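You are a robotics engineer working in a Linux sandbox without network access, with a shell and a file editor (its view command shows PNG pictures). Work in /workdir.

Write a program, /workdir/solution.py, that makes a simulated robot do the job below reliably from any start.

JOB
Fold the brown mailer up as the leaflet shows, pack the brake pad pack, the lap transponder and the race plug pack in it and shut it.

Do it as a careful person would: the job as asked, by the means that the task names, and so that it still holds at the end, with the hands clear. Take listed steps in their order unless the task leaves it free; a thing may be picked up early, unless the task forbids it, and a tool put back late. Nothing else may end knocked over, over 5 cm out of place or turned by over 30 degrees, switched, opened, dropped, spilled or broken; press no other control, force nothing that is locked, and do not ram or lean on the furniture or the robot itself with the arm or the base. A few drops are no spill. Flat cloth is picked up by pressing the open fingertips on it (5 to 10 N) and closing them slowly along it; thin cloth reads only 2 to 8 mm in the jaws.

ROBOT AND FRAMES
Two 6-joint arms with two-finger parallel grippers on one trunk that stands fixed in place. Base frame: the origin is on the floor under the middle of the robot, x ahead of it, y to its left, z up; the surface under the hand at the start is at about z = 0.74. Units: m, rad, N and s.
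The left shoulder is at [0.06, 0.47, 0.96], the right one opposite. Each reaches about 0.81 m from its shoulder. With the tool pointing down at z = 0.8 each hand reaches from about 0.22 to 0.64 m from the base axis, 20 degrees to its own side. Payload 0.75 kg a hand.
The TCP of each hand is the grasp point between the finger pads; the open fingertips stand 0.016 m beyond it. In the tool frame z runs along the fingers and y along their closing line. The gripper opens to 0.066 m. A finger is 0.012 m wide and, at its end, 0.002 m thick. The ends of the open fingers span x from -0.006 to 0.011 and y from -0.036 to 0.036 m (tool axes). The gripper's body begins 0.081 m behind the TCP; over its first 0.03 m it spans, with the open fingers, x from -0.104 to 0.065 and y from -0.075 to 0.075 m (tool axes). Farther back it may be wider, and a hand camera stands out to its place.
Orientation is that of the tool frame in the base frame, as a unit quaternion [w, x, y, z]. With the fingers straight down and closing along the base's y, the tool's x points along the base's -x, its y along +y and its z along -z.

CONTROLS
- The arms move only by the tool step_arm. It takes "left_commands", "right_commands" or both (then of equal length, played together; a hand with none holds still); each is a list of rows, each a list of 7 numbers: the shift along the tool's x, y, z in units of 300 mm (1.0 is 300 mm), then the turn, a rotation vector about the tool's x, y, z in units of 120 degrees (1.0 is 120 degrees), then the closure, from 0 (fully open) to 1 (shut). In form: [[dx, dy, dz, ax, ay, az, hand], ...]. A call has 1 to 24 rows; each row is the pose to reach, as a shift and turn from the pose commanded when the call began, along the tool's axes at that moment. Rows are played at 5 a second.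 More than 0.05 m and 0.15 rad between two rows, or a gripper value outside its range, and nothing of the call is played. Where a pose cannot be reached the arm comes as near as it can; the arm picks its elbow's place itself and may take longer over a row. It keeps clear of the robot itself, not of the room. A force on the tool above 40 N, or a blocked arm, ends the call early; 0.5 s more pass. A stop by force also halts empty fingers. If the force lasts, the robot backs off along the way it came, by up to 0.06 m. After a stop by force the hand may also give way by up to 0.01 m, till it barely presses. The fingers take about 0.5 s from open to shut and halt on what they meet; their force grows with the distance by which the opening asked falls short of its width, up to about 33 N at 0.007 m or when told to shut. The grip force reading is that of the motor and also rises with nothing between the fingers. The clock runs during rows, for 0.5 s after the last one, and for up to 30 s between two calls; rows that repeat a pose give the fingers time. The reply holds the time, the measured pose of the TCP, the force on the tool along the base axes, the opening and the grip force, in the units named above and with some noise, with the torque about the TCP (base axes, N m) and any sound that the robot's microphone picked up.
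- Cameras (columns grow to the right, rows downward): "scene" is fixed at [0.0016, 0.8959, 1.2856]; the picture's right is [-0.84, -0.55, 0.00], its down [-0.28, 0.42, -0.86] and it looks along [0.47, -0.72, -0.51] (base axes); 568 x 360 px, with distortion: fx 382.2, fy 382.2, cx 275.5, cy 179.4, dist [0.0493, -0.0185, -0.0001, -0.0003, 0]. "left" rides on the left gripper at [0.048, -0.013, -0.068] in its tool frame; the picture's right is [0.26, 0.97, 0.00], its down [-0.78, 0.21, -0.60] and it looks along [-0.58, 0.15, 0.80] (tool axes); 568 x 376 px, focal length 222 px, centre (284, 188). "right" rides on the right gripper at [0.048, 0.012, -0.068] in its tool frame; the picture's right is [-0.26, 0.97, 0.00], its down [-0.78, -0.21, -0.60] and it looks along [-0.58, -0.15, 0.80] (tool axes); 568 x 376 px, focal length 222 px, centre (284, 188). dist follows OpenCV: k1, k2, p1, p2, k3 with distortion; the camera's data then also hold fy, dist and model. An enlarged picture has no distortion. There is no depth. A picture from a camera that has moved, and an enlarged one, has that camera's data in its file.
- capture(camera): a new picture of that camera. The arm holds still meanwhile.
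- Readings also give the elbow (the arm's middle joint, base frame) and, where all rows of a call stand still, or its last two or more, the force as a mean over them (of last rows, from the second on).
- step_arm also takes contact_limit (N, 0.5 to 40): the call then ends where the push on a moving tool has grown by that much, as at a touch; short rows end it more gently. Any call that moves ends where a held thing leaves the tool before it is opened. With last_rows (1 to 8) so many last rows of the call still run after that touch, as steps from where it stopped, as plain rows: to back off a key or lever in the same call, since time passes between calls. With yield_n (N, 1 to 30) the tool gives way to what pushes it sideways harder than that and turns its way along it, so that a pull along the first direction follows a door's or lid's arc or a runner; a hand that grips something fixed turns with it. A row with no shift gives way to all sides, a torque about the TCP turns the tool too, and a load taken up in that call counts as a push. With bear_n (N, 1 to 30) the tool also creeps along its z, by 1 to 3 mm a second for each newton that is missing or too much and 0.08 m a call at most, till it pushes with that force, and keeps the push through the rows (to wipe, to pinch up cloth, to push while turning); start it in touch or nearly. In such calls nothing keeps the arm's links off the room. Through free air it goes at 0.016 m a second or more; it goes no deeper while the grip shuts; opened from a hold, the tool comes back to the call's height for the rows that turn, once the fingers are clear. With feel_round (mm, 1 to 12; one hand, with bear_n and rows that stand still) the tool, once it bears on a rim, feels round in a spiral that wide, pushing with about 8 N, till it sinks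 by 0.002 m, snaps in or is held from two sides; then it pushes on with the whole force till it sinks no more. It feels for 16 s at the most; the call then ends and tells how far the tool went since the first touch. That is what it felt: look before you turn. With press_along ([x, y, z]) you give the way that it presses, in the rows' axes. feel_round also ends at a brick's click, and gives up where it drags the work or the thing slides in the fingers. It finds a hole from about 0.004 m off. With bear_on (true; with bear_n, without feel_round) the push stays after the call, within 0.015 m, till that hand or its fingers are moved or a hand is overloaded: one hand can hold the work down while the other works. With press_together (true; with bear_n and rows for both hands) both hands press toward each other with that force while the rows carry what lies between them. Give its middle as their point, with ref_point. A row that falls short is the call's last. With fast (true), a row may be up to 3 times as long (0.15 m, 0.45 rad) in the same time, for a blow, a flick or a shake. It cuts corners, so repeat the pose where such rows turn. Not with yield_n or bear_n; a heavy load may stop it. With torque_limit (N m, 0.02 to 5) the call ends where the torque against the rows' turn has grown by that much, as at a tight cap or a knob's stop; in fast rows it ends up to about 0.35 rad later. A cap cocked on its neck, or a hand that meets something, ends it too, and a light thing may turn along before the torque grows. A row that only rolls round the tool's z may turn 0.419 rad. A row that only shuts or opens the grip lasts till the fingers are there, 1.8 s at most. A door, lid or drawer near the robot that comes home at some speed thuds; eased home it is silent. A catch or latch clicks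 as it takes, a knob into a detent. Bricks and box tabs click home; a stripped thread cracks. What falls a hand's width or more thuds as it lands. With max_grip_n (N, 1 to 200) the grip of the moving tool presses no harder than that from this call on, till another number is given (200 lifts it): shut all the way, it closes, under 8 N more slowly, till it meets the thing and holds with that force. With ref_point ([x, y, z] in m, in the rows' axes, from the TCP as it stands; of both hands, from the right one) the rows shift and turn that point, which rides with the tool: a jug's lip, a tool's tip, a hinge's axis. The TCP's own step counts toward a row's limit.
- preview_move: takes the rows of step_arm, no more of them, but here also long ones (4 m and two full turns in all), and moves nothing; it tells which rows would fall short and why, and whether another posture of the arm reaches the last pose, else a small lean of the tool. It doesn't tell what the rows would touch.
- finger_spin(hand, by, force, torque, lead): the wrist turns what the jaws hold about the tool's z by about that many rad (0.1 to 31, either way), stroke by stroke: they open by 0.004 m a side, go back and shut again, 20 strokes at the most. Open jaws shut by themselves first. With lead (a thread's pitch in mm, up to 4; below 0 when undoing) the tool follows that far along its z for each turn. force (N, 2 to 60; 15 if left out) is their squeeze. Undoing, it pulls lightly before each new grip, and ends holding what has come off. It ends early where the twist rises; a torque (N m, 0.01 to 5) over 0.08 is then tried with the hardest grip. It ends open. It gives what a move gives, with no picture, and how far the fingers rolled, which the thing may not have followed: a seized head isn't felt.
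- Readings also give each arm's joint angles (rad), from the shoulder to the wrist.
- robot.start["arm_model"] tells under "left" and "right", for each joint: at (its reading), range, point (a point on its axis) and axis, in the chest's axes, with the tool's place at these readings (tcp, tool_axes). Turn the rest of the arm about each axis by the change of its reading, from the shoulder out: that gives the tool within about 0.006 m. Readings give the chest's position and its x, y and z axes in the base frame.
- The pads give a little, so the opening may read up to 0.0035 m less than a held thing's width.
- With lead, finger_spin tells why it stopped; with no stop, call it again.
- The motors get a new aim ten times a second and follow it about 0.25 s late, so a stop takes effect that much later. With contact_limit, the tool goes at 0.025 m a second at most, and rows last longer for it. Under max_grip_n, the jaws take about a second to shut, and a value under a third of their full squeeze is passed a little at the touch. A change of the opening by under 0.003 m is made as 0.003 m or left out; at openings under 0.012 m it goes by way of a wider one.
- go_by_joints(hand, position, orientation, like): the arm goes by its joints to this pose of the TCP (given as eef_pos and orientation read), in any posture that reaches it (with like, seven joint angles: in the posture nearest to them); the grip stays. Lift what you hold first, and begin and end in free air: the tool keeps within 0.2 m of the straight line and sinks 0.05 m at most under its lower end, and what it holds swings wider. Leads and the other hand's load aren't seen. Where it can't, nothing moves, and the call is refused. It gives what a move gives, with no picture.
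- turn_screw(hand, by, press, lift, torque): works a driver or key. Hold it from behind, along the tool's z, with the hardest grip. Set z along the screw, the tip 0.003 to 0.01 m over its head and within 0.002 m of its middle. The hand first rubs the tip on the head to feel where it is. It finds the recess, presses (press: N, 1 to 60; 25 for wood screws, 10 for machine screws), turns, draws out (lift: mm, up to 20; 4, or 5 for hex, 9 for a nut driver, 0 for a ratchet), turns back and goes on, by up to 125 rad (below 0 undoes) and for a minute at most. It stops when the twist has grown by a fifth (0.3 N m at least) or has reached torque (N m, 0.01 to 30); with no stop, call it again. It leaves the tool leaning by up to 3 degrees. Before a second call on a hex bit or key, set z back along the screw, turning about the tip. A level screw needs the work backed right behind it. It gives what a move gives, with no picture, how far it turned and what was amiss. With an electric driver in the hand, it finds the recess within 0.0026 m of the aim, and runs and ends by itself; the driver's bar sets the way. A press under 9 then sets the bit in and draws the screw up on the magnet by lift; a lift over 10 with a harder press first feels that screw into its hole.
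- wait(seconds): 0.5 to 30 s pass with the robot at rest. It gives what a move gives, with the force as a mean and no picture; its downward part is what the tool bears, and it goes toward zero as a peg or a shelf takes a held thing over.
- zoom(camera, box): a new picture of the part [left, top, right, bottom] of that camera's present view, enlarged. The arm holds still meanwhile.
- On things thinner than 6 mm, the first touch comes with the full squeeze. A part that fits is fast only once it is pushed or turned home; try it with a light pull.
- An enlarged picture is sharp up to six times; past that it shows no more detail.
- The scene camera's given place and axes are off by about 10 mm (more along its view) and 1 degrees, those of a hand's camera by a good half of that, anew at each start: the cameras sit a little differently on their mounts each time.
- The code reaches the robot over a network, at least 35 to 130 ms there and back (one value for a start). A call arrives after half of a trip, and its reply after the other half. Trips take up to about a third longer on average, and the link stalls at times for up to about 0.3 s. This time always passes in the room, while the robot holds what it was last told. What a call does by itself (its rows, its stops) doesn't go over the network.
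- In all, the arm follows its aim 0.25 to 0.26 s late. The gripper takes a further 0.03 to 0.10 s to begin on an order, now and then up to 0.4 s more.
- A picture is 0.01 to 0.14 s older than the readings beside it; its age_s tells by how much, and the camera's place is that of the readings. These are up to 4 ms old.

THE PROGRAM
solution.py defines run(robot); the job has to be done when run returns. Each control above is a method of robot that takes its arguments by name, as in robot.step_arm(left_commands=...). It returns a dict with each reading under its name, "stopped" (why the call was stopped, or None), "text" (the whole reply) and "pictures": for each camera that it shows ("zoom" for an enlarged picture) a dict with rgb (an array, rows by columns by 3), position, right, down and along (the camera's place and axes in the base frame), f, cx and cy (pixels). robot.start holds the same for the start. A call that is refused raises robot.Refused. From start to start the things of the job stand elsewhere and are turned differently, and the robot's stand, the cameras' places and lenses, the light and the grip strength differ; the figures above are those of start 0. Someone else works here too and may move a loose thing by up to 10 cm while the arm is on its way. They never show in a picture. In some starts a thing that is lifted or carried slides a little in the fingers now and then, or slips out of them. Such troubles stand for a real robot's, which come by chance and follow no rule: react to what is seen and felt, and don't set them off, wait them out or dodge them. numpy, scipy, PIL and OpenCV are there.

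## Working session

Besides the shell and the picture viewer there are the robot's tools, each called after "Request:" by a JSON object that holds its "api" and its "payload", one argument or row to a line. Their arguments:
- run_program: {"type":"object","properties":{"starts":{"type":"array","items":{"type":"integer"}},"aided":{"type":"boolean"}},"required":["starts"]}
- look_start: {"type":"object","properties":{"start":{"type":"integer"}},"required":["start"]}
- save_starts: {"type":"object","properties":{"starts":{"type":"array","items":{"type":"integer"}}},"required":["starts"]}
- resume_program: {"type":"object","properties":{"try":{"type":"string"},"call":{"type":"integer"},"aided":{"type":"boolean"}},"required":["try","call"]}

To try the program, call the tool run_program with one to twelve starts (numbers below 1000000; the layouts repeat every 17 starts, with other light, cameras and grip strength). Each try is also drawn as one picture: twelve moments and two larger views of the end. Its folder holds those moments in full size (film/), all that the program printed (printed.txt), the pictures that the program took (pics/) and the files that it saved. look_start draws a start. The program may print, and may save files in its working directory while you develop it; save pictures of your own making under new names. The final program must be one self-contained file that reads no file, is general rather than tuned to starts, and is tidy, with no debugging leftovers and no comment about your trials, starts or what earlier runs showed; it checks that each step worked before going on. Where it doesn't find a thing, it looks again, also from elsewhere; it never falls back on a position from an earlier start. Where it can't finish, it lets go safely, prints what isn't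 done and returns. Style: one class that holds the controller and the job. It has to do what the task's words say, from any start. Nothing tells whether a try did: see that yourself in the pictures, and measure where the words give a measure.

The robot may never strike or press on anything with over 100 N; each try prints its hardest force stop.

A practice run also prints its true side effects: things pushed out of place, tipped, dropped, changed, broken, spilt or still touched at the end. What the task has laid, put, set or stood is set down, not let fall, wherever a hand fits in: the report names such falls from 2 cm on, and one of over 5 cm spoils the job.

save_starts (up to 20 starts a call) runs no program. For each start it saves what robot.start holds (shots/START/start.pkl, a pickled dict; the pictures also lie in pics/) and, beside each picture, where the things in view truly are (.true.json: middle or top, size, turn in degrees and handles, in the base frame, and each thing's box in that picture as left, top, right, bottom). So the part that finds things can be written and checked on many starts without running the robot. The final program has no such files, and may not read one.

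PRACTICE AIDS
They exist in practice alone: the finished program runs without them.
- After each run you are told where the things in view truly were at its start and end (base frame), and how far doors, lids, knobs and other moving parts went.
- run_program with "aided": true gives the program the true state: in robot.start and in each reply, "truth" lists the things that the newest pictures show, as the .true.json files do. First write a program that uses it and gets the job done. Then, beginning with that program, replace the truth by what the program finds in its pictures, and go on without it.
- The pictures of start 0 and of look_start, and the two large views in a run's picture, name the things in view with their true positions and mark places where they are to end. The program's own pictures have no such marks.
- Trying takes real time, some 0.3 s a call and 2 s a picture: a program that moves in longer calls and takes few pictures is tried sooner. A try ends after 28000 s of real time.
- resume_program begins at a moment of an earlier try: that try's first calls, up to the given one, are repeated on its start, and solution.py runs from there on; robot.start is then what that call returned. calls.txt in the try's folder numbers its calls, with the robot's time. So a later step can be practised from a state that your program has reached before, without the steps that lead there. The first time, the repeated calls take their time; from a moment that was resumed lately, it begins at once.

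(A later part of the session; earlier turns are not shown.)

Request:
{"api": "resume_program", "payload": {
  "try": "007_start5",
  "call": 23,
  "aided": true
}}

```text
start 5: the program ran to its end; ended at 67 s after 30 calls; force stops 0; side effects: post box is still touched; picture: runs/009_start5/film.png
truly, at the start (base frame, m): brown mailer middle [0.361, 0.004, 0.741], turned -90.0 degrees; brake pad pack middle [0.498, 0.306, 0.748], turned 74.0 degrees; brown mailer inside top [0.365, 0.004, 0.743], turned -90.0 degrees; lap transponder middle [0.56, -0.348, 0.749], turned 84.0 degrees; race plug pack middle [0.412, -0.36, 0.751], turned 53.0 degrees; brown mailer left outer wall middle [0.362, 0.122, 0.741], turned to -0.0 degrees (shut 90.0, open 0.0); brown mailer left front ear middle [0.28, 0.113, 0.741], turned to -0.0 degrees (shut 90.0, open 0.0); brown mailer front wall middle [0.278, 0.005, 0.741], turned to 0.0 degrees (shut 90.0, open 0.0); brown mailer left wall top middle [0.363, 0.155, 0.741], turned to 0.0 degrees (shut 90.0, open 0.0); brown mailer left back ear middle [0.444, 0.112, 0.741], turned to 0.0 degrees (shut 90.0, open 0.0); brown mailer back wall middle [0.445, 0.003, 0.741], turned to -0.0 degrees (shut 90.0, open 0.0); brown mailer left inner wall middle [0.363, 0.187, 0.741], turned to 0.0 degrees (shut 90.0, open 0.0); brown mailer right outer wall middle [0.361, -0.114, 0.741], turned to -0.0 degrees (shut 90.0, open 0.0); brown mailer right front ear middle [0.279, -0.104, 0.741], turned to -0.0 degrees (shut 90.0, open 0.0); brown mailer left lid wing middle [0.528, 0.101, 0.741], turned to 0.0 degrees (shut 90.0, open 0.0); brown mailer lid middle [0.527, 0.003, 0.741], turned to -0.0 degrees (shut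 90.0, open 0.0)
truly, at the end (base frame, m): brown mailer middle [0.36, 0.0, 0.741], turned -90.0 degrees; brake pad pack middle [0.498, 0.306, 0.748], turned 74.0 degrees; brown mailer inside top [0.364, 0.0, 0.743], turned -90.0 degrees; lap transponder middle [0.56, -0.348, 0.749], turned 84.0 degrees; race plug pack middle [0.412, -0.36, 0.751], turned 53.0 degrees; brown mailer right outer wall middle [0.36, -0.118, 0.742], turned to 0.1 degrees (shut 90.0, open 0.0); brown mailer left inner wall middle [0.36, 0.183, 0.746], turned to 2.8 degrees (shut 90.0, open 0.0); brown mailer back wall middle [0.444, 0.0, 0.741], turned to 0.0 degrees (shut 90.0, open 0.0); brown mailer front wall middle [0.277, 0.0, 0.742], turned to 0.0 degrees (shut 90.0, open 0.0); brown mailer right back ear middle [0.442, -0.109, 0.742], turned to 0.0 degrees (shut 90.0, open 0.0); brown mailer right front ear middle [0.278, -0.109, 0.742], turned to 0.0 degrees (shut 90.0, open 0.0); brown mailer right wall top middle [0.36, -0.151, 0.742], turned to -0.0 degrees (shut 90.0, open 0.0); brown mailer left wall top middle [0.36, 0.151, 0.742], turned to 4.7 degrees (shut 90.0, open 0.0); brown mailer right inner wall middle [0.36, -0.183, 0.742], turned to -0.0 degrees (shut 90.0, open 0.0); brown mailer left outer wall middle [0.36, 0.118, 0.742], turned to 0.0 degrees (shut 90.0, open 0.0); brown mailer left back ear middle [0.442, 0.108, 0.742], turned to 0.0 degrees (shut 90.0, open 0.0)
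truly, parts that move: brown mailer left outer wall turns from 90 (shut) to 0 (open) degrees: -0 at the start, -0 to 1.7 on the way, 0 at the end; brown mailer left front ear turns from 90 (shut) to 0 (open) degrees: -0 at the start, -0 to -0 on the way, -0 at the end; brown mailer front wall turns from 90 (shut) to 0 (open) degrees: 0 at the start, 0 to 0 on the way, 0 at the end; brown mailer left wall top turns from 90 (shut) to 0 (open) degrees: 0 at the start, 0 to 21.3 on the way, 4.7 at the end; brown mailer left back ear turns from 90 (shut) to 0 (open) degrees: 0 at the start, 0 to 0 on the way, 0 at the end; brown mailer back wall turns from 90 (shut) to 0 (open) degrees: -0 at the start, -0 to -0 on the way, 0 at the end; brown mailer left inner wall turns from 90 (shut) to 0 (open) degrees: 0 at the start, 0 to 17.7 on the way, 2.8 at the end; brown mailer right outer wall turns from 90 (shut) to 0 (open) degrees: -0 at the start, -0 to 0.1 on the way, 0.1 at the end
 2.9]/[ 1.2  0.8 -0.1] g0.0 F[-7.  5.  1.]
   press r [41.9  0.3  2.7]/[ 1.9  0.3 -0.3] g0.0 F[-3.  3. 10.]
   in [-212.1    0.9   -0.2] l [-196.6    0.9   21.9]/[-1.1  0.9 -0.2] g49.6 F[-5. -3.  3.] r [42.1  0.2  2.6]/[ 2.1  0.2 -0.4] g0.0 F[-3.  3. 11.]
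   in [-209.7   -1.2    0.2] l [-194.2   -1.2   22.3]/[ 1.3 -1.2  0.2] g50.0 F[-3.  5. -0.] r [42.3  0.1  2.6]/[ 2.3  0.1 -0.4] g0.0 F[-1.  2. 11.]
   in [-207.9   -0.6    1.8] l [-192.4   -0.6   23.9]/[ 3.1 -0.6  1.8] g50.7 F[-13.  -3.  -0.] r [43.3  0.   2.9]/[ 3.3  0.  -0.1] g0.0 F[ 1.  2. 12.]
    l [-191.5    0.5   26.3]/[2.9 0.5 1. ] g50.7 F[-9.  4. -9.]
[lift [-207.     0.5    4.1] t=33] LIW=1 LWT=1 | M [ 6. -3.  1.] 0.1 t0 | l [-191.5    0.5   26.3]/[2.9 0.5 1. ] r [43.8 -0.1  2.7]/[ 3.8 -0.1 -0.3]
    l [-190.6    0.9   33. ]/[3.4 0.9 2.5] g50.7 F[-6.  8. -8.]
[lift [-206.     0.9   10.9] t=34] LIW=4 LWT=4 | M [ 6. -3.  1.] 0.1 t0 | l [-190.6    0.9   33. ]/[3.4 0.9 2.5] r [44.  -0.1  2.6]/[ 4.  -0.1 -0.4]
    l [-189.1    0.    39.3]/[3.6 0.  2.7] g50.3 F[-5.  8. -8.]
[lift [-204.6    0.    17.2] t=35] LIW=7 LOW=1 LWT=7 | M [ 6. -3.  1.] 0.1 t0 | l [-189.1    0.    39.3]/[3.6 0.  2.7] r [44.1 -0.2  2.6]/[ 4.1 -0.2 -0.4]
    l [-187.5    0.    44.4]/[3.4 0.  1.8] g50.3 F[-6.  7. -7.]
[lift [-202.9    0.    22.3] t=36] LIW=9 LOW=1 LWT=9 | M [ 6. -3.  1.] 0.1 t0 | l [-187.5    0.    44.4]/[3.4 0.  1.8] r [44.1 -0.2  2.6]/[ 4.1 -0.2 -0.4]
    l [-184.8    0.    50.4]/[2.7 0.  0.2] g50.3 F[-6.  4. -6.]
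[lift [-200.3    0.    28.3] t=37] LIW=12 LOW=1 LWT=12 | M [ 6. -3.  1.] 0.1 t0 | l [-184.8    0.    50.4]/[2.7 0.  0.2] r [44.2 -0.2  2.6]/[ 4.2 -0.2 -0.4]
    l [-181.7   -1.1   56.1]/[ 1.3 -1.1 -1.2] g50.3 F[-6. -0. -5.]
[lift [-197.2   -1.1   34. ] t=38] LIW=15 LOW=2 LWT=15 | M [ 6. -4.  1.] 0.1 t0 | l [-181.7   -1.1   56.1]/[ 1.3 -1.1 -1.2] r [44.1 -0.3  2.6]/[ 4.1 -0.3 -0.4]
    l [-176.4   -1.4   61.9]/[ 0.5 -1.4 -2.6] g50.3 F[-6.  2. -5.]
[lift [-191.9   -1.4   39.8] t=39] LIW=18 LWT=21 | M [ 6. -4.  1.] 0.1 t0 | l [-176.4   -1.4   61.9]/[ 0.5 -1.4 -2.6] r [44.1 -0.3  2.6]/[ 4.1 -0.3 -0.4]
[released t=41] LIW=3 LWT=5 | M [ 6. -4.  1.] 0.1 t0 | l [-219.    -0.4   67.5]/[ 0.6 -0.4  0.4] r [44.1 -0.3  2.6]/[ 4.1 -0.3 -0.4]
[5s t=41] LIW=3 LWT=5 | M [ 6. -4.  1.] 0.1 t0 | l [-219.    -0.4   67.5]/[ 0.6 -0.4  0.4] r [44.1 -0.3  2.6]/[ 4.1 -0.3 -0.4]
[25s t=41] LIW=3 LWT=5 | M [ 6. -4.  1.] 0.1 t0 | l [-219.    -0.4   67.5]/[ 0.6 -0.4  0.4] r [44.1 -0.3  2.6]/[ 4.1 -0.3 -0.4]
DUMP up t 40.7 calls 30
```

```bash
cd /workdir && ls -la . dev && cat dev/p0_head.py
```

```text
.:
total 80
drwxr-xr-x  7 agent agent  4096 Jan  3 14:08 .
drwxr-xr-x 22 root  root   4096 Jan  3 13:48 ..
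drwxr-xr-x  2 agent agent  4096 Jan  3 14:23 dev
drwxr-xr-x  2 agent agent  4096 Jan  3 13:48 pics
drwxr-xr-x 10 agent agent  4096 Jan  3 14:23 runs
drwxr-xr-x 19 agent agent  4096 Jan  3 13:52 shots
-rw-r--r--  1 agent agent 43870 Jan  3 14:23 solution.py
drwxr-xr-x  3 agent agent  4096 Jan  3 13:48 start0
-rw-r--r--  1 agent agent   306 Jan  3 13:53 tools_mont.py

dev:
total 116
drwxr-xr-x 2 agent agent  4096 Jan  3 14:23 .
drwxr-xr-x 7 agent agent  4096 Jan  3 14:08 ..
-rw-r--r-- 1 agent agent  5011 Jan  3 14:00 ba0.py
-rw-r--r-- 1 agent agent  1651 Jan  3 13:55 base0.py
-rw-r--r-- 1 agent agent  1499 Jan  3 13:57 base1.py
-rw-r--r-- 1 agent agent   824 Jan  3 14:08 build.py
-rw-r--r-- 1 agent agent  1777 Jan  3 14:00 cal0.py
-rw-r--r-- 1 agent agent  1271 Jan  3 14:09 e1.py
-rw-r--r-- 1 agent agent   972 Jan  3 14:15 e2.py
-rw-r--r-- 1 agent agent  1106 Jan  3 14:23 e3.py
-rw-r--r-- 1 agent agent  2751 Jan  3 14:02 fing0.py
-rw-r--r-- 1 agent agent  1232 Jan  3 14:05 id0.py
-rw-r--r-- 1 agent agent  1646 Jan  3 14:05 id1.py
-rw-r--r-- 1 agent agent  1942 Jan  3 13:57 kin.py
-rw-r--r-- 1 agent agent   777 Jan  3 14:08 lib.py
-rw-r--r-- 1 agent agent  8181 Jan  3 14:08 p0_head.py
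-rw-r--r-- 1 agent agent  8349 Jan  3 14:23 p1_arm.py
-rw-r--r-- 1 agent agent 13861 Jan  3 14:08 p2_see.py
-rw-r--r-- 1 agent agent  1917 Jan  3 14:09 p3_start.py
-rw-r--r-- 1 agent agent  2606 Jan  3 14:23 p9_dev.py
-rw-r--r-- 1 agent agent   925 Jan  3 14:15 pics.py
-rw-r--r-- 1 agent agent   912 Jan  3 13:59 vis0.py
"""Folds a roll-end mailer from its flat blank, packs three things in it and shuts it.

Lengths are in metres and angles in degrees unless a name says otherwise. Places on the mailer are
given in millimetres in its own frame: u along the floor panel to the right, v towards the lid and
w up from the table.
"""
import cv2
import numpy as np
from scipy.ndimage import map_coordinates
from scipy.optimize import least_squares
from scipy.spatial.transform import Rotation

HANDS = ("left", "right")
SIDE = {"left": -1, "right": 1}
TABLE = 0.74

# The arm: shoulder places, links, joint ranges and how the soft joints behave.
SHOULDER = {"left": np.array([0.06, 0.47, 0.9599]), "right": np.array([0.06, -0.47, 0.9599])}
JOINT_SIGN = {"left": np.array([-1.0, 1, 1, -1, 1, -1]), "right": np.ones(6)}
UPPER_ARM, FOREARM, HAND = np.array([0.0595, 0, 0.3]), 0.3, 0.1997
JOINT_LOW = np.array([-3.02, -1.78, 0.1, -3.0, -1.78, -3.0])
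JOINT_HIGH = np.array([3.02, 1.19, 3.07, 3.0, 2.16, 3.0])
STIFFNESS = np.array([43.0, 265, 227, 10, 37, 10])
DEAD_BAND = np.array([0.0022, 0.0117, 0.0068, 0.0015, 0.004, 0.0015])
SAG = np.array([0, 0.0026, 0.0026, 0.01, 0.008, 0])
TIP = np.array([0.003, 0, 0.016])
FULL_OPEN = 0.066

# The hand cameras on their mounts, in the tool frame.
MOUNT = {
    "left": (np.array([0.0475, -0.0125, -0.0685]),
             np.array([[0.2564, -0.7755, -0.577], [0.9666, 0.2055, 0.1532], [0, -0.597, 0.8022]])),
    "right": (np.array([0.0475, 0.0125, -0.0685]),
              np.array([[-0.2564, -0.7755, -0.577], [0.9666, -0.2055, -0.1532], [0, -0.597, 0.8022]])),
}

# The right half of the blank: for each panel its parent, hinge point, hinge axis and outline.
CARD = 2.8
PANELS = {
    "floor": (None, (0, 0), (1, 0), [(-88.3, -54.1), (88.3, -54.1), (88.3, 54.1), (-88.3, 54.1)]),
    "front": ("floor", (0, -54.1), (-1, 0),
              [(-85, -112.8), (-10.6, -112.8), (-9.2, -107.4), (-5.3, -103.5), (0, -102.1), (5.3, -103.5),
               (9.2, -107.4), (10.6, -112.8), (85, -112.8), (85, -54.1), (-85, -54.1)]),
    "back": ("floor", (0, 54.1), (1, 0), [(-85, 54.1), (85, 54.1), (85, 113), (-85, 113)]),
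    "lid": ("back", (0, 113), (1, 0), [(-77.3, 113), (77.3, 113), (77.3, 217.3), (-77.3, 217.3)]),
    "tuck": ("lid", (0, 217.3), (1, 0),
             [(72.4, 217.3), (72.4, 250.5), (70.9, 258.2), (66.5, 264.7), (60, 269.1), (52.4, 270.6), (-52.4, 270.6),
              (-60, 269.1), (-66.5, 264.7), (-70.9, 258.2), (-72.4, 250.5), (-72.4, 217.3)]),
}
SIDE_PANELS = {
    "front ear": ("front", 85, [(85, -110.8), (109.5, -109.2), (134.5, -95), (134.5, -60.4), (131.4, -57.2), (85, -57.2)]),
    "back ear": ("back", 85, [(85, 57.2), (131.4, 57.2), (134.5, 60.4), (134.5, 95), (109.5, 109.2), (85, 110.8)]),
    "outer": ("floor", 88.3, [(88.3, -55.4), (147.4, -55.4), (147.4, 55.4), (88.3, 55.4)]),
    "top": ("outer", 147.4, [(147.4, -51.1), (154, -51.1), (154, 51.1), (147.4, 51.1)]),
    "inner": ("top", 154, [(154, -51.1), (210.5, -48.3), (210.5, 48.3), (154, 51.1)]),
    "wing": ("lid", 77.3, [(77.3, 115), (82, 115.7), (92.9, 120.1), (103, 127.6), (115.2, 141.3), (126.9, 159.6),
                           (126.9, 193.6), (77.3, 211)]),
}
for _side, _word in ((-1, "left "), (1, "right ")):
    for _name, (_parent, _u, _outline) in SIDE_PANELS.items():
        PANELS[_word + _name] = (_word + _parent if _parent in SIDE_PANELS else _parent, (_side * _u, 0), (0, -_side),
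                                 [(_side * u, v) for u, v in _outline][::_side])
SLOTS = [[(a * u, b * v) for u, v in ((79.2, 17), (79.2, 39.5), (83.8, 39.5), (83.8, 17))][::a * b]
         for a in (-1, 1) for b in (-1, 1)]


def rx(a):
    c, s = np.cos(a), np.sin(a)
    return np.array([[1.0, 0, 0], [0, c, -s], [0, s, c]])


def ry(a):
    c, s = np.cos(a), np.sin(a)
    return np.array([[c, 0, s], [0, 1.0, 0], [-s, 0, c]])


def rz(a):
    c, s = np.cos(a), np.sin(a)
    return np.array([[c, -s, 0], [s, c, 0], [0, 0, 1.0]])


def turn(vector):
    return cv2.Rodrigues(np.array(vector, float))[0]


def turn_vector(matrix):
    return Rotation.from_matrix(matrix).as_rotvec()


def unit(vector):
    vector = np.asarray(vector, float)
    return vector / np.linalg.norm(vector, axis=-1, keepdims=True)


def wrap(angle):
    return (angle + np.pi) % (2 * np.pi) - np.pi


def lean(towards, tilt, roll=0.0):
    """Tool axes with the fingers tilted from straight down towards an azimuth, then rolled."""
    return rz(np.radians(towards)) @ ry(np.radians(180 - tilt)) @ rz(np.radians(roll))


def chain(hand, q):
    """The TCP, the tool axes and each joint's point and axis at these joint angles."""
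    r0 = rz(q[0])
    r1 = r0 @ ry(q[1])
    r2 = r1 @ ry(q[2])
    r3 = r2 @ rz(q[3])
    r4 = r3 @ ry(q[4])
    axes = r4 @ rz(q[5])
    elbow = SHOULDER[hand] + r1 @ UPPER_ARM
    wrist = elbow + r2[:, 2] * FOREARM
    points = np.array([SHOULDER[hand], SHOULDER[hand], elbow, wrist, wrist, wrist])
    hinges = np.array([r0[:, 2], r0[:, 1], r0[:, 1], r2[:, 2], r3[:, 1], r4[:, 2]])
    return wrist + axes[:, 2] * HAND, axes, points, hinges


def weight_torque(hand, q):
    """The torque of the arm's own weight on each joint."""
    tcp, _, points, hinges = chain(hand, q)
    middles = [(points[1] + points[2]) / 2, (points[2] + points[3]) / 2, 0.55 * points[3] + 0.45 * tcp]
    torque = np.zeros(6)
    for middle, weight, joints in zip(middles, (7.8, 5.9, 7.8), (2, 3, 6)):
        arm = middle - points[:joints]
        torque[:joints] += weight * (arm[:, 0] * hinges[:joints, 1] - arm[:, 1] * hinges[:joints, 0])
    return torque


def solve_joints(hand, tcp, axes, near):
    """The joint angles nearest to `near` that reach this pose, or None."""
    w = tcp - axes[:, 2] * HAND - SHOULDER[hand]
    reach, upper = np.hypot(w[0], w[1]), np.linalg.norm(UPPER_ARM)
    crank = np.arctan2(UPPER_ARM[0], UPPER_ARM[2])
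    cosine = (reach ** 2 + w[2] ** 2 - upper ** 2 - FOREARM ** 2) / (2 * upper * FOREARM)
    if abs(cosine) > 0.995:
        return None
    bend = np.arccos(cosine)
    q0, q2 = np.arctan2(w[1], w[0]), bend + crank
    q1 = np.arctan2(reach, w[2]) - np.arctan2(FOREARM * np.sin(bend), upper + FOREARM * np.cos(bend)) - crank
    m = (rz(q0) @ ry(q1 + q2)).T @ axes
    q3, q4, q5 = np.arctan2(m[1, 2], m[0, 2]), np.arccos(np.clip(m[2, 2], -1, 1)), np.arctan2(m[2, 1], -m[2, 0])
    both = [near + wrap(np.array(q) - near) for q in ((q0, q1, q2, q3, q4, q5), (q0, q1, q2, q3 + np.pi, -q4, q5 + np.pi))]
    return min(both, key=lambda q: np.abs(q - near).sum())


def project(view, points):
    """Pixel places and depths of points in a picture."""
    d = (points - view["at"]) @ view["axes"]
    depth = d[..., 2]
    x, y = d[..., 0] / np.maximum(depth, 1e-3), d[..., 1] / np.maximum(depth, 1e-3)
    if "dist" in view:
        k1, k2, p1, p2, k3 = view["dist"][:5]
        r2 = np.minimum(x * x + y * y, 1.5)
        gain = 1 + r2 * (k1 + r2 * (k2 + r2 * k3))
        x, y = x * gain + 2 * p1 * x * y + p2 * (r2 + 2 * x * x), y * gain + p1 * (r2 + 2 * y * y) + 2 * p2 * x * y
    return np.stack([view["cx"] + view["f"] * x, view["cy"] + view.get("fy", view["f"]) * y], -1), depth


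def sample(image, pixels):
    """Interpolated values of an image; NaN outside it."""
    where = [pixels[..., 1] - 0.5, pixels[..., 0] - 0.5]
    if image.ndim == 2:
        return map_coordinates(image, where, order=1, cval=np.nan)
    return np.stack([map_coordinates(image[..., k], where, order=1, cval=np.nan) for k in range(image.shape[2])], -1)


class Stuck(Exception):
    """A step did not work and cannot be made good."""


class Packer:
    def __init__(self, robot):
        self.robot = robot
        self.reading = robot.start
        self.closure = {h: 0.0 for h in HANDS}
        self.error = {h: np.zeros(18) for h in HANDS}
        self.scene_error = np.zeros(6)
        self.servo = {h: np.r_[DEAD_BAND, SAG] for h in HANDS}
        self.servo_log = {h: [] for h in HANDS}
        self.aim = {h: chain(h, self.joints(h) - SAG * weight_torque(h, self.joints(h)))[:2] for h in HANDS}
        self.goal = {h: self.tip(h) for h in HANDS}
        self.place = np.zeros(3)
        self.angles = {name: 0.0 for name in PANELS}
```

```bash
cd /workdir && cat dev/p1_arm.py
```

```text
    # ---------------------------------------------------------------- the arms

    def joints(self, hand):
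        """The joint angles as read, sharpened with the finer reading of the TCP."""
        q = np.array(self.reading[hand + "_joint angles"])[[0, 1, 3, 4, 5, 6]] * JOINT_SIGN[hand]
        tcp, _, points, hinges = chain(hand, q)
        jacobian = np.cross(hinges, tcp - points).T
        miss = np.array(self.reading[hand + "_eef_pos"]) - tcp
        return q + jacobian.T @ np.linalg.solve(jacobian @ jacobian.T + 0.02 * np.eye(3), miss)

    def true_tool(self, hand, q, error=None, torque=None):
        """Where the TCP and the tool axes really are when the joints read q."""
        e = self.error[hand] if error is None else error
        bent = q + e[:6]
        bent[[1, 2, 4]] += e[15:18] * (weight_torque(hand, q) if torque is None else torque)[[1, 2, 4]]
        tcp, axes = chain(hand, bent)[:2]
        return tcp + e[6:9], axes

    def tip(self, hand):
        """The place between the fingertips and the tool axes, as they really are."""
        tcp, axes = self.true_tool(hand, self.joints(hand))
        return tcp + axes @ TIP, axes

    def joints_for(self, hand, tip, axes, near):
        """The joint readings that put the fingertips at this pose, or None where they cannot."""
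        e = self.error[hand]
        q = solve_joints(hand, tip - axes @ TIP - e[6:9], axes, near + e[:6])
        if q is None:
            return None
        q = q - e[:6]
        q[[1, 2, 4]] -= e[15:18] * weight_torque(hand, q)[[1, 2, 4]]
        return q if np.all((q > JOINT_LOW) & (q < JOINT_HIGH)) else None

    def line(self, hand, tip=None, axes=None, gap=None, speed=0.14, push=None, start=None):
        """Rows (tip, axes, closure, push) along a straight line from the last goal or from `start`."""
        p0, r0, c0 = start[:3] if start else (*self.goal[hand], self.closure[hand])
        tip, axes = p0 if tip is None else np.asarray(tip, float), r0 if axes is None else axes
        closure = c0 if gap is None else float(np.clip(1 - gap / FULL_OPEN, 0, 1))
        swing = turn_vector(r0.T @ axes)
        count = int(np.ceil(max(np.linalg.norm(tip - p0) / (speed * 0.2), np.linalg.norm(swing) / 0.11, 1)))
        return [(p0 + (tip - p0) * s, r0 @ turn(swing * s), closure, push) for s in np.arange(1, count + 1) / count]

    def route(self, hand, stops):
        """Rows through several stops, each a dict of the arguments of `line`."""
        rows = []
        for stop in stops:
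            rows += self.line(hand, start=rows[-1] if rows else None, **stop)
        return rows

    def commands(self, hand, rows):
        """The poses to command so that the soft joints follow these rows in spite of friction and sag."""
        band, sag = self.servo[hand][:6], self.servo[hand][6:]
        q, lead, out = self.joints(hand), np.zeros(6), []
        rest = q.copy()
        for tip, axes, closure, push in rows:
            q = self.joints_for(hand, tip, axes, q)
            if q is None:
                raise Stuck("the %s arm cannot reach %s" % (hand, np.round(tip, 3)))
            moving = np.abs(q - rest) > 0.0006
            lead = np.where(moving, np.sign(q - rest), lead)
            rest = np.where(moving, q, rest)
            torque = weight_torque(hand, q)
            aim = q + lead * band - sag * torque
            if push is not None:
                tcp, _, points, hinges = chain(hand, q)
                aim += np.cross(hinges, tcp + axes @ TIP - points) @ push / STIFFNESS
            out.append((*chain(hand, aim)[:2], closure, q, lead, torque))
        return out

    def play(self, free=False, **paths):
        """Runs the rows of one hand or both. With `free` nothing is touched, and the servo model learns."""
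        count = max(len(rows) for rows in paths.values())
        paths = {h: rows + rows[-1:] * (count - len(rows)) for h, rows in paths.items()}
        plans = {h: self.commands(h, rows) for h, rows in paths.items()}
        steps, before = [], {h: self.aim[h] for h in plans}
        for k in range(count):
            now = {h: plans[h][k] for h in plans}
            swings = {h: turn_vector(before[h][1].T @ now[h][1]) for h in plans}
            parts = int(np.ceil(max(max(np.linalg.norm(now[h][0] - before[h][0]) / 0.047,
                                        np.linalg.norm(swings[h]) / 0.143, 1) for h in plans)))
            for s in np.arange(1, parts + 1) / parts:
                steps.append({h: (before[h][0] + (now[h][0] - before[h][0]) * s, before[h][1] @ turn(swings[h] * s),
                                  now[h][2]) for h in plans})
            before = now
        for h, rows in paths.items():
            self.goal[h], self.closure[h] = rows[-1][:2], rows[-1][2]
        size = int(np.ceil(len(steps) / np.ceil(len(steps) / 24)))
        for first in range(0, len(steps), size):
            self.send(steps[first:first + size])
        if free:
            for h in plans:
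                self.learn_servo(h, plans[h])

    def send(self, steps):
        calls = {}
        for h in steps[0]:
            tcp, axes = self.aim[h]
            calls[h + "_commands"] = [
                [*map(float, axes.T @ (s[h][0] - tcp) / 0.3), *map(float, turn_vector(axes.T @ s[h][1]) / np.radians(120)),
                 float(s[h][2])] for s in steps]
            self.aim[h] = steps[-1][h][:2]
        self.reading = self.robot.step_arm(**calls)
        notes = self.reading["text"].split("time:")[0] + " ".join(k for k in self.reading if "reach" in k)
        if self.reading["stopped"] or "reach" in notes:
            self.trouble(self.reading["text"])
            for h in HANDS:
                if h in steps[0] or h in (self.reading["stopped"] or ""):
                    self.aim[h] = chain(h, self.joints(h))[:2]

    def learn_servo(self, hand, plan):
        """Fits each joint's dead band and sag to where free moves have come to rest."""
        q, lead, torque = plan[-1][3:]
        aim = solve_joints(hand, *self.aim[hand], q)
        if aim is None or len(plan) < 3:
            return
        steady = (lead * (q - plan[max(len(plan) - 5, 0)][3]) > 0.012) & (abs(q[4]) > 0.25)
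        self.servo_log[hand].append((self.joints(hand) - aim, lead, torque, steady))
        miss, lead, torque, steady = (np.array(column) for column in zip(*self.servo_log[hand]))
        for j, noise in ((0, 0.002), (1, 0.0015), (2, 0.002), (4, 0.0035)):
            rows = np.c_[-lead[:, j], torque[:, j]][steady[:, j]] / noise
            prior = np.diag([1 / (0.25 * DEAD_BAND[j]), 1 / (0.3 * SAG[j] + 1e-9)])
            wanted = np.r_[miss[steady[:, j], j] / noise, prior @ [DEAD_BAND[j], SAG[j]]]
            self.servo[hand][[j, 6 + j]] = np.linalg.lstsq(np.vstack([rows, prior]), wanted, rcond=None)[0]

    def move(self, hand, tip=None, axes=None, gap=None, speed=0.14, push=None, free=False):
        self.play(free=free, **{hand: self.line(hand, tip, axes, gap, speed, push)})

    def settle(self, hand, within=0.0008, tries=3):
        """Works the fingertips onto their goal in free air."""
        tip, axes = self.goal[hand]
        for _ in range(tries):
            if np.linalg.norm(self.tip(hand)[0] - tip) < within:
                break
            self.play(**{hand: [(tip, axes, self.closure[hand], None)] * 2})

    def grip(self, hand, gap):
        closure = float(np.clip(1 - gap / FULL_OPEN, 0, 1))
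        self.closure[hand] = closure
        self.send([{hand: (*self.aim[hand], closure)}] * 3)

    def jump(self, hand, tip, axes, near=None):
        """Goes to a pose by the joints, after which the commanded pose is known exactly."""
        q = self.joints_for(hand, np.asarray(tip, float), axes, self.joints(hand) if near is None else near)
        if q is None:
            raise Stuck("the %s arm cannot reach %s" % (hand, np.round(tip, 3)))
        tcp, aimed = chain(hand, q - self.servo[hand][6:] * weight_torque(hand, q))[:2]
        x, y, z, w = map(float, Rotation.from_matrix(aimed).as_quat())
        self.reading = self.robot.go_by_joints(hand=hand, position=list(map(float, tcp)), orientation=[w, x, y, z],
                                               like=list(map(float, np.insert(q * JOINT_SIGN[hand], 2, 0))))
        self.aim[hand], self.goal[hand] = (tcp, aimed), (np.asarray(tip, float), axes)
```

```bash
cd /workdir && cat dev/p2_see.py
```

```text
    # ---------------------------------------------------------------- the cameras

    def view_of(self, camera, picture):
        """A picture with all that is needed to place its camera."""
        view = {k: picture[k] for k in ("f", "fy", "cx", "cy", "dist") if k in picture}
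        axes = Rotation.from_matrix(np.c_[picture["right"], picture["down"], picture["along"]]).as_matrix()
        view.update(camera=camera, given=(np.array(picture["position"]), axes),
                    image=cv2.GaussianBlur(picture["rgb"].astype(np.float32), (0, 0), 0.6))
        if camera in HANDS:
            q = self.joints(camera)
            view.update(q=q, torque=weight_torque(camera, q), read=chain(camera, q)[:2],
                        gap=self.reading[camera + "_gripper_width"])
        return self.posed(view)

    def posed(self, view, error=None):
        """Sets the camera's corrected place and axes in a view."""
        camera, (at, axes) = view["camera"], view["given"]
        if camera == "scene":
            e = self.scene_error if error is None else error
            view.update(at=at + e[:3], axes=turn(e[3:]) @ axes)
            return view
        e = self.error[camera] if error is None else error
        tcp, tool = self.true_tool(camera, view["q"], e, view["torque"])
        read_tcp, read_tool = view["read"]
        view.update(at=tcp + tool @ (read_tool.T @ (at - read_tcp) + e[9:12]),
                    axes=tool @ turn(e[12:15]) @ read_tool.T @ axes, tool=(tcp, tool))
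        return view

    def look(self, camera, box=None):
        if box is None:
            reply = self.robot.capture(camera=camera)
        else:
            reply = self.robot.zoom(camera=camera, box=[int(b) for b in box])
        self.seen = reply
        return self.view_of(camera, reply["pictures"][camera if box is None else "zoom"])

    @staticmethod
    def colours(image):
        """Masks of card colour and of table colour."""
        r, g, b = np.moveaxis(np.nan_to_num(image) + 1.0, -1, 0)
        card = (r > 1.17 * b) & (r > 0.99 * g) & (r < 1.5 * g) & (r < 2.6 * b) & (r > 55)
        table = (g > 1.12 * r) & (b > 1.03 * r) & (b < 1.35 * g) & (g > 35)
        return card, table

    # ---------------------------------------------------------------- the mailer's frame

    def frame(self, place=None):
        x, y, yaw = self.place if place is None else place
        return np.array([x, y, TABLE]), rz(yaw)

    def at(self, u, v, w):
        """A place on the mailer in the base frame."""
        origin, axes = self.frame()
        return origin + axes @ np.array([u, v, w], float) / 1000

    def local(self, point):
        origin, axes = self.frame()
        return (point - origin) @ axes * 1000

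    # ---------------------------------------------------------------- finding the flat blank

    def find_blank(self, views):
        """Matches the blank's shape against the card and table colours seen on the table top."""
        cell = 0.005
        xs, ys = np.arange(-0.2, 1.1, cell), np.arange(-0.8, 0.8, cell)
        grid = np.stack([*np.meshgrid(xs, ys, indexing="ij"), np.full((len(xs), len(ys)), TABLE)], -1)
        evidence = np.zeros(grid.shape[:2], np.float32)
        for view in views:
            pixels, depth = project(view, grid)
            card, table = self.colours(sample(view["image"], pixels))
            evidence += (card * 1.0 - table) * (depth > 0.05)
        evidence = np.clip(evidence, -1, 1)
        best = (-np.inf, None)
        for yaw in np.radians(np.arange(0, 360, 3)):
            shape = np.zeros((125, 125), np.uint8)
            for _, _, _, outline in PANELS.values():
                corners = np.array(outline) @ rz(yaw)[:2, :2].T / (1000 * cell) + 62
                cv2.fillPoly(shape, [np.round(corners[:, ::-1] * 16).astype(np.int32)], 1, shift=4)
            template = 2.0 * shape - cv2.dilate(shape, np.ones((11, 11), np.uint8))
            score = cv2.matchTemplate(evidence, template.astype(np.float32), cv2.TM_CCORR) / np.abs(template).sum()
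            i, j = np.unravel_index(score.argmax(), score.shape)
            if score[i, j] > best[0]:
                best = (score[i, j], np.array([xs[i + 62], ys[j + 62], wrap(yaw)]))
        return best

    @staticmethod
    def blank_edges(step=5.0):
        """Points along the cut edges of the blank's upper face and the directions out of the card there."""
        outlines = [np.array(panel[3], float) for panel in PANELS.values()]
        points, normals = [], []
        for outline in outlines + [np.array(slot, float) for slot in SLOTS]:
            for a, b in zip(outline, np.roll(outline, -1, 0)):
                count = int(np.linalg.norm(b - a) / step + 0.3)
                normal = unit([b[1] - a[1], a[0] - b[0]])
                for s in (np.arange(count) + 0.5) / max(count, 1):
                    p = a + (b - a) * s
                    covered = any(cv2.pointPolygonTest(o.astype(np.float32), tuple(p + 2.5 * normal), False) >= 0
                                  for o in outlines)
                    slot = 79 < abs(p[0]) < 84 and abs(p[1]) < 40
                    tab = abs(p[0]) > 210 and 15 < abs(p[1]) < 41
                    if slot or not (covered or tab):
                        points.append([*p, CARD])
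                        normals.append([*normal, 0])
        return np.array(points) / 1000, np.array(normals)

    def finger_mask(self, view, margin=0.003):
        """Where the hand's own fingers lie in its picture."""
        mask = np.zeros(view["image"].shape[:2], np.uint8)
        if view["camera"] in HANDS:
            tcp, tool = view["tool"]
            for side in (-1, 1):
                corners = np.array([(x + np.sign(x) * margin, side * (view["gap"] / 2 + y + d * margin), z)
                                    for z, xs, ys in ((0.016 + margin, (-0.003, 0.008), (0, 0.002)),
                                                      (-0.035, (-0.02, 0.022), (0.005, 0.026)),
                                                      (-0.05, (-0.025, 0.028), (0.007, 0.028)))
                                    for x in xs for y, d in zip(ys, (-1, 1))])
                pixels = project(view, tcp + corners @ tool.T)[0]
                cv2.fillConvexPoly(mask, cv2.convexHull(np.clip(pixels, -4000, 4000).astype(np.int32)), 1)
        return mask > 0

    def scan(self, view, points, normals, reach):
        """Image profiles across model edges: the offsets along them, their pixels and colours, and their directions."""
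        pixels, depth = project(view, points)
        along = project(view, points + 1e-4 * normals[1])[0] - pixels
        across = unit(np.c_[along[:, 1], -along[:, 0]] + 1e-12)
        scale = ((project(view, points + 1e-4 * normals[0])[0] - pixels) * across).sum(1) / 1e-4
        across *= np.sign(scale)[:, None]
        width = np.clip(reach * view["f"] / np.maximum(depth, 0.02), 1.5, 45)
        span = np.ceil(np.percentile(width[depth > 0.02], 90) if (depth > 0.02).any() else 2)
        offsets = np.arange(-span - 3, span + 3.1, 0.5)
        profile = sample(view["image"], pixels[:, None] + offsets[None, :, None] * across[:, None])
        return offsets, pixels, profile, across, width, (depth > 0.02) & (np.abs(scale) * depth / view["f"] > 0.2)

    @staticmethod
    def peaks(strength, offsets, width):
        """The offset of the strongest edge in each profile, to a part of a pixel, and its strength."""
        strength = np.nan_to_num(strength)
        rows = np.arange(len(strength))
        best = np.clip((strength * (np.abs(offsets) <= width[:, None])).argmax(1), 1, len(offsets) - 2)
        a, b, c = strength[rows, best - 1], strength[rows, best], strength[rows, best + 1]
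        shift = np.clip(0.5 * (a - c) / np.minimum(a - 2 * b + c, -1e-6), -1, 1)
        return offsets[best] + 0.5 * shift, np.where((b >= a) & (b >= c), b, 0)

    def match_blank(self, view, edges, reach):
        """Finds the flat blank's edges near where the model puts them."""
        origin, axes = self.frame()
        out = edges[1] @ axes.T
        offsets, pixels, profile, across, width, usable = self.scan(
            view, origin + edges[0] @ axes.T, (out, np.cross([0, 0, 1], out)), reach)
        red = profile[..., 0]
        card = self.colours(profile[:, 1:-11])[0] & ~self.colours(profile[:, 9:-3])[0] | \
            self.colours(profile[:, 1:-11])[0] & (red[:, 9:-3] < 0.7 * red[:, 1:-11])
        shift, strength = self.peaks(card * (red[:, 5:-7] - red[:, 7:-5]) / (red[:, 1:-11] + 10), offsets[6:-6], width)
        found = pixels + across * shift[:, None]
        usable &= (strength > 0.06) & ~(sample(self.finger_mask(view).astype(np.float32), found) != 0)
        return np.flatnonzero(usable), found[usable], across[usable]

    def finger_edges(self, gap):
        """Points on the fingertips' outlines in the tool frame, with the directions along them and out of them."""
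        points, along, out = [], [], []
        for side in (-1, 1):
            near, far = np.array([0.008, gap / 2 - 0.0001, 0.016]), np.array([-0.002, gap / 2 - 0.0001, 0.016])
            for a, d, away in ((near + [0.0004, 0.0028, -0.002], [0.0051, 0.0116, -0.026], [1, 0.3, 0.3]),
                               (far + [-0.0007, 0.0002, -0.002], [-0.0099, 0.0028, -0.028], [0, -1, 0]),
                               (near - [0.0015, 0, 0], [-0.007, 0, 0], [0, -1, 0.3])):
                for s in np.linspace(0, 1, 10):
                    points.append((a + s * np.array(d)) * [1, side, 1])
                    along.append(unit(d) * [1, side, 1])
                    out.append(unit(away) * [1, side, 1])
        return np.array(points), np.array(along), np.array(out)

    def match_fingers(self, view, reach):
        tcp, tool = view["tool"]
        points, along, out = self.finger_edges(view["gap"])
        offsets, pixels, profile, across, width, usable = self.scan(
            view, tcp + points @ tool.T, (out @ tool.T, along @ tool.T), reach)
        light = profile[..., 1]
        dark = light[:, :-12] < 0.62 * light[:, 12:]
        shift, strength = self.peaks(dark * (light[:, 7:-5] - light[:, 5:-7]), offsets[6:-6], width)
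        usable &= strength > 6
        return points[usable], (pixels + across * shift[:, None])[usable], across[usable]

    def find_mount(self, view):
        """A first estimate of the hand camera's shift on its mount, from where its open fingers appear."""
        hand = view["camera"]
        light = np.log(view["image"][..., 1] + 12)
        tcp, tool = view["tool"]
        points, along, out = self.finger_edges(view["gap"])
        world = tcp + points @ tool.T
        pixels = project(view, world)[0]
        tangent = project(view, world + 1e-4 * along @ tool.T)[0] - pixels
        across = unit(np.c_[tangent[:, 1], -tangent[:, 0]])
        across *= np.sign(((project(view, world + 1e-4 * out @ tool.T)[0] - pixels) * across).sum(1))[:, None]
        best = np.zeros(3)
        for step, count, width in ((0.0015, 11, 3.0), (0.0005, 4, 1.5)):
            steps = np.arange(-count, count + 1) * step
            shifts = best + np.stack(np.meshgrid(steps, steps, steps), -1).reshape(-1, 3)
            pixels = project(view, world[None] - (shifts @ tool.T)[:, None])[0]
            width *= view["f"] / 222
            contrast = np.nan_to_num(sample(light, pixels + width * across) - sample(light, pixels - width * across))
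            best = shifts[np.clip(contrast, -0.5, 0.7).sum(1).argmax()]
        self.error[hand][9:12] += best

    def calibrate(self, views, finger_views, reaches=(0.016, 0.01, 0.006, 0.003, 0.002)):
        """Fits the blank's place and the errors of the arms and cameras to the edges in the pictures."""
        edges = self.blank_edges()
        arm = np.r_[0.006, 0.008, 0.008, 0.02, 0.035, 0.035, [0.004] * 3, [0.006] * 3, [0.008] * 3, 0.001, 0.001, 0.003]
        spread = np.r_[1, 1, 1, arm, arm, [0.012] * 3, [0.015] * 3]
        part = {"left": slice(3, 21), "right": slice(21, 39), "scene": slice(39, 45)}
        x = np.r_[self.place, self.error["left"], self.error["right"], self.scene_error]
        for reach in reaches:
            matches = [(v, False, self.match_blank(self.posed(v), edges, reach)) for v in views]
            matches += [(v, True, self.match_fingers(self.posed(v), min(reach / 4, 0.002))) for v in finger_views]

            def miss(values, view, fingers, match):
                self.posed(view, values[part[view["camera"]]])
                origin, axes = view["tool"] if fingers else self.frame(values[:3])
                points = origin + (match[0] if fingers else edges[0][match[0]]) @ axes.T
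                return ((project(view, points)[0] - match[1]) * match[2]).sum(1)

            for _ in range(4):
                normal, gradient = np.diag(spread ** -2.0), x / spread ** 2
                for view, fingers, match in matches:
                    if len(match[0]) < 8:
                        continue
                    free = np.r_[0:3, part[view["camera"]]]
                    r = miss(x, view, fingers, match)
                    slope = np.array([miss(x + 1e-5 * np.eye(45)[k], view, fingers, match) - r for k in free]).T / 1e-5
                    noise = max(0.5, reach * 250)
                    weight = 1 / (1 + (r / noise) ** 2) / (noise ** 2 * max(len(r) / 25, 1))
                    normal[np.ix_(free, free)] += slope.T @ (slope * weight[:, None])
                    gradient[free] += slope.T @ (r * weight)
                x = x - np.linalg.solve(normal, gradient)
            self.place, self.scene_error = x[:3].copy(), x[39:].copy()
            self.error = {h: x[part[h]].copy() for h in HANDS}
        self.goal = {h: self.tip(h) for h in HANDS}
        return [(len(m[0]), float(np.median(np.abs(miss(x, v, f, m)))) if len(m[0]) else np.inf) for v, f, m in matches]
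```

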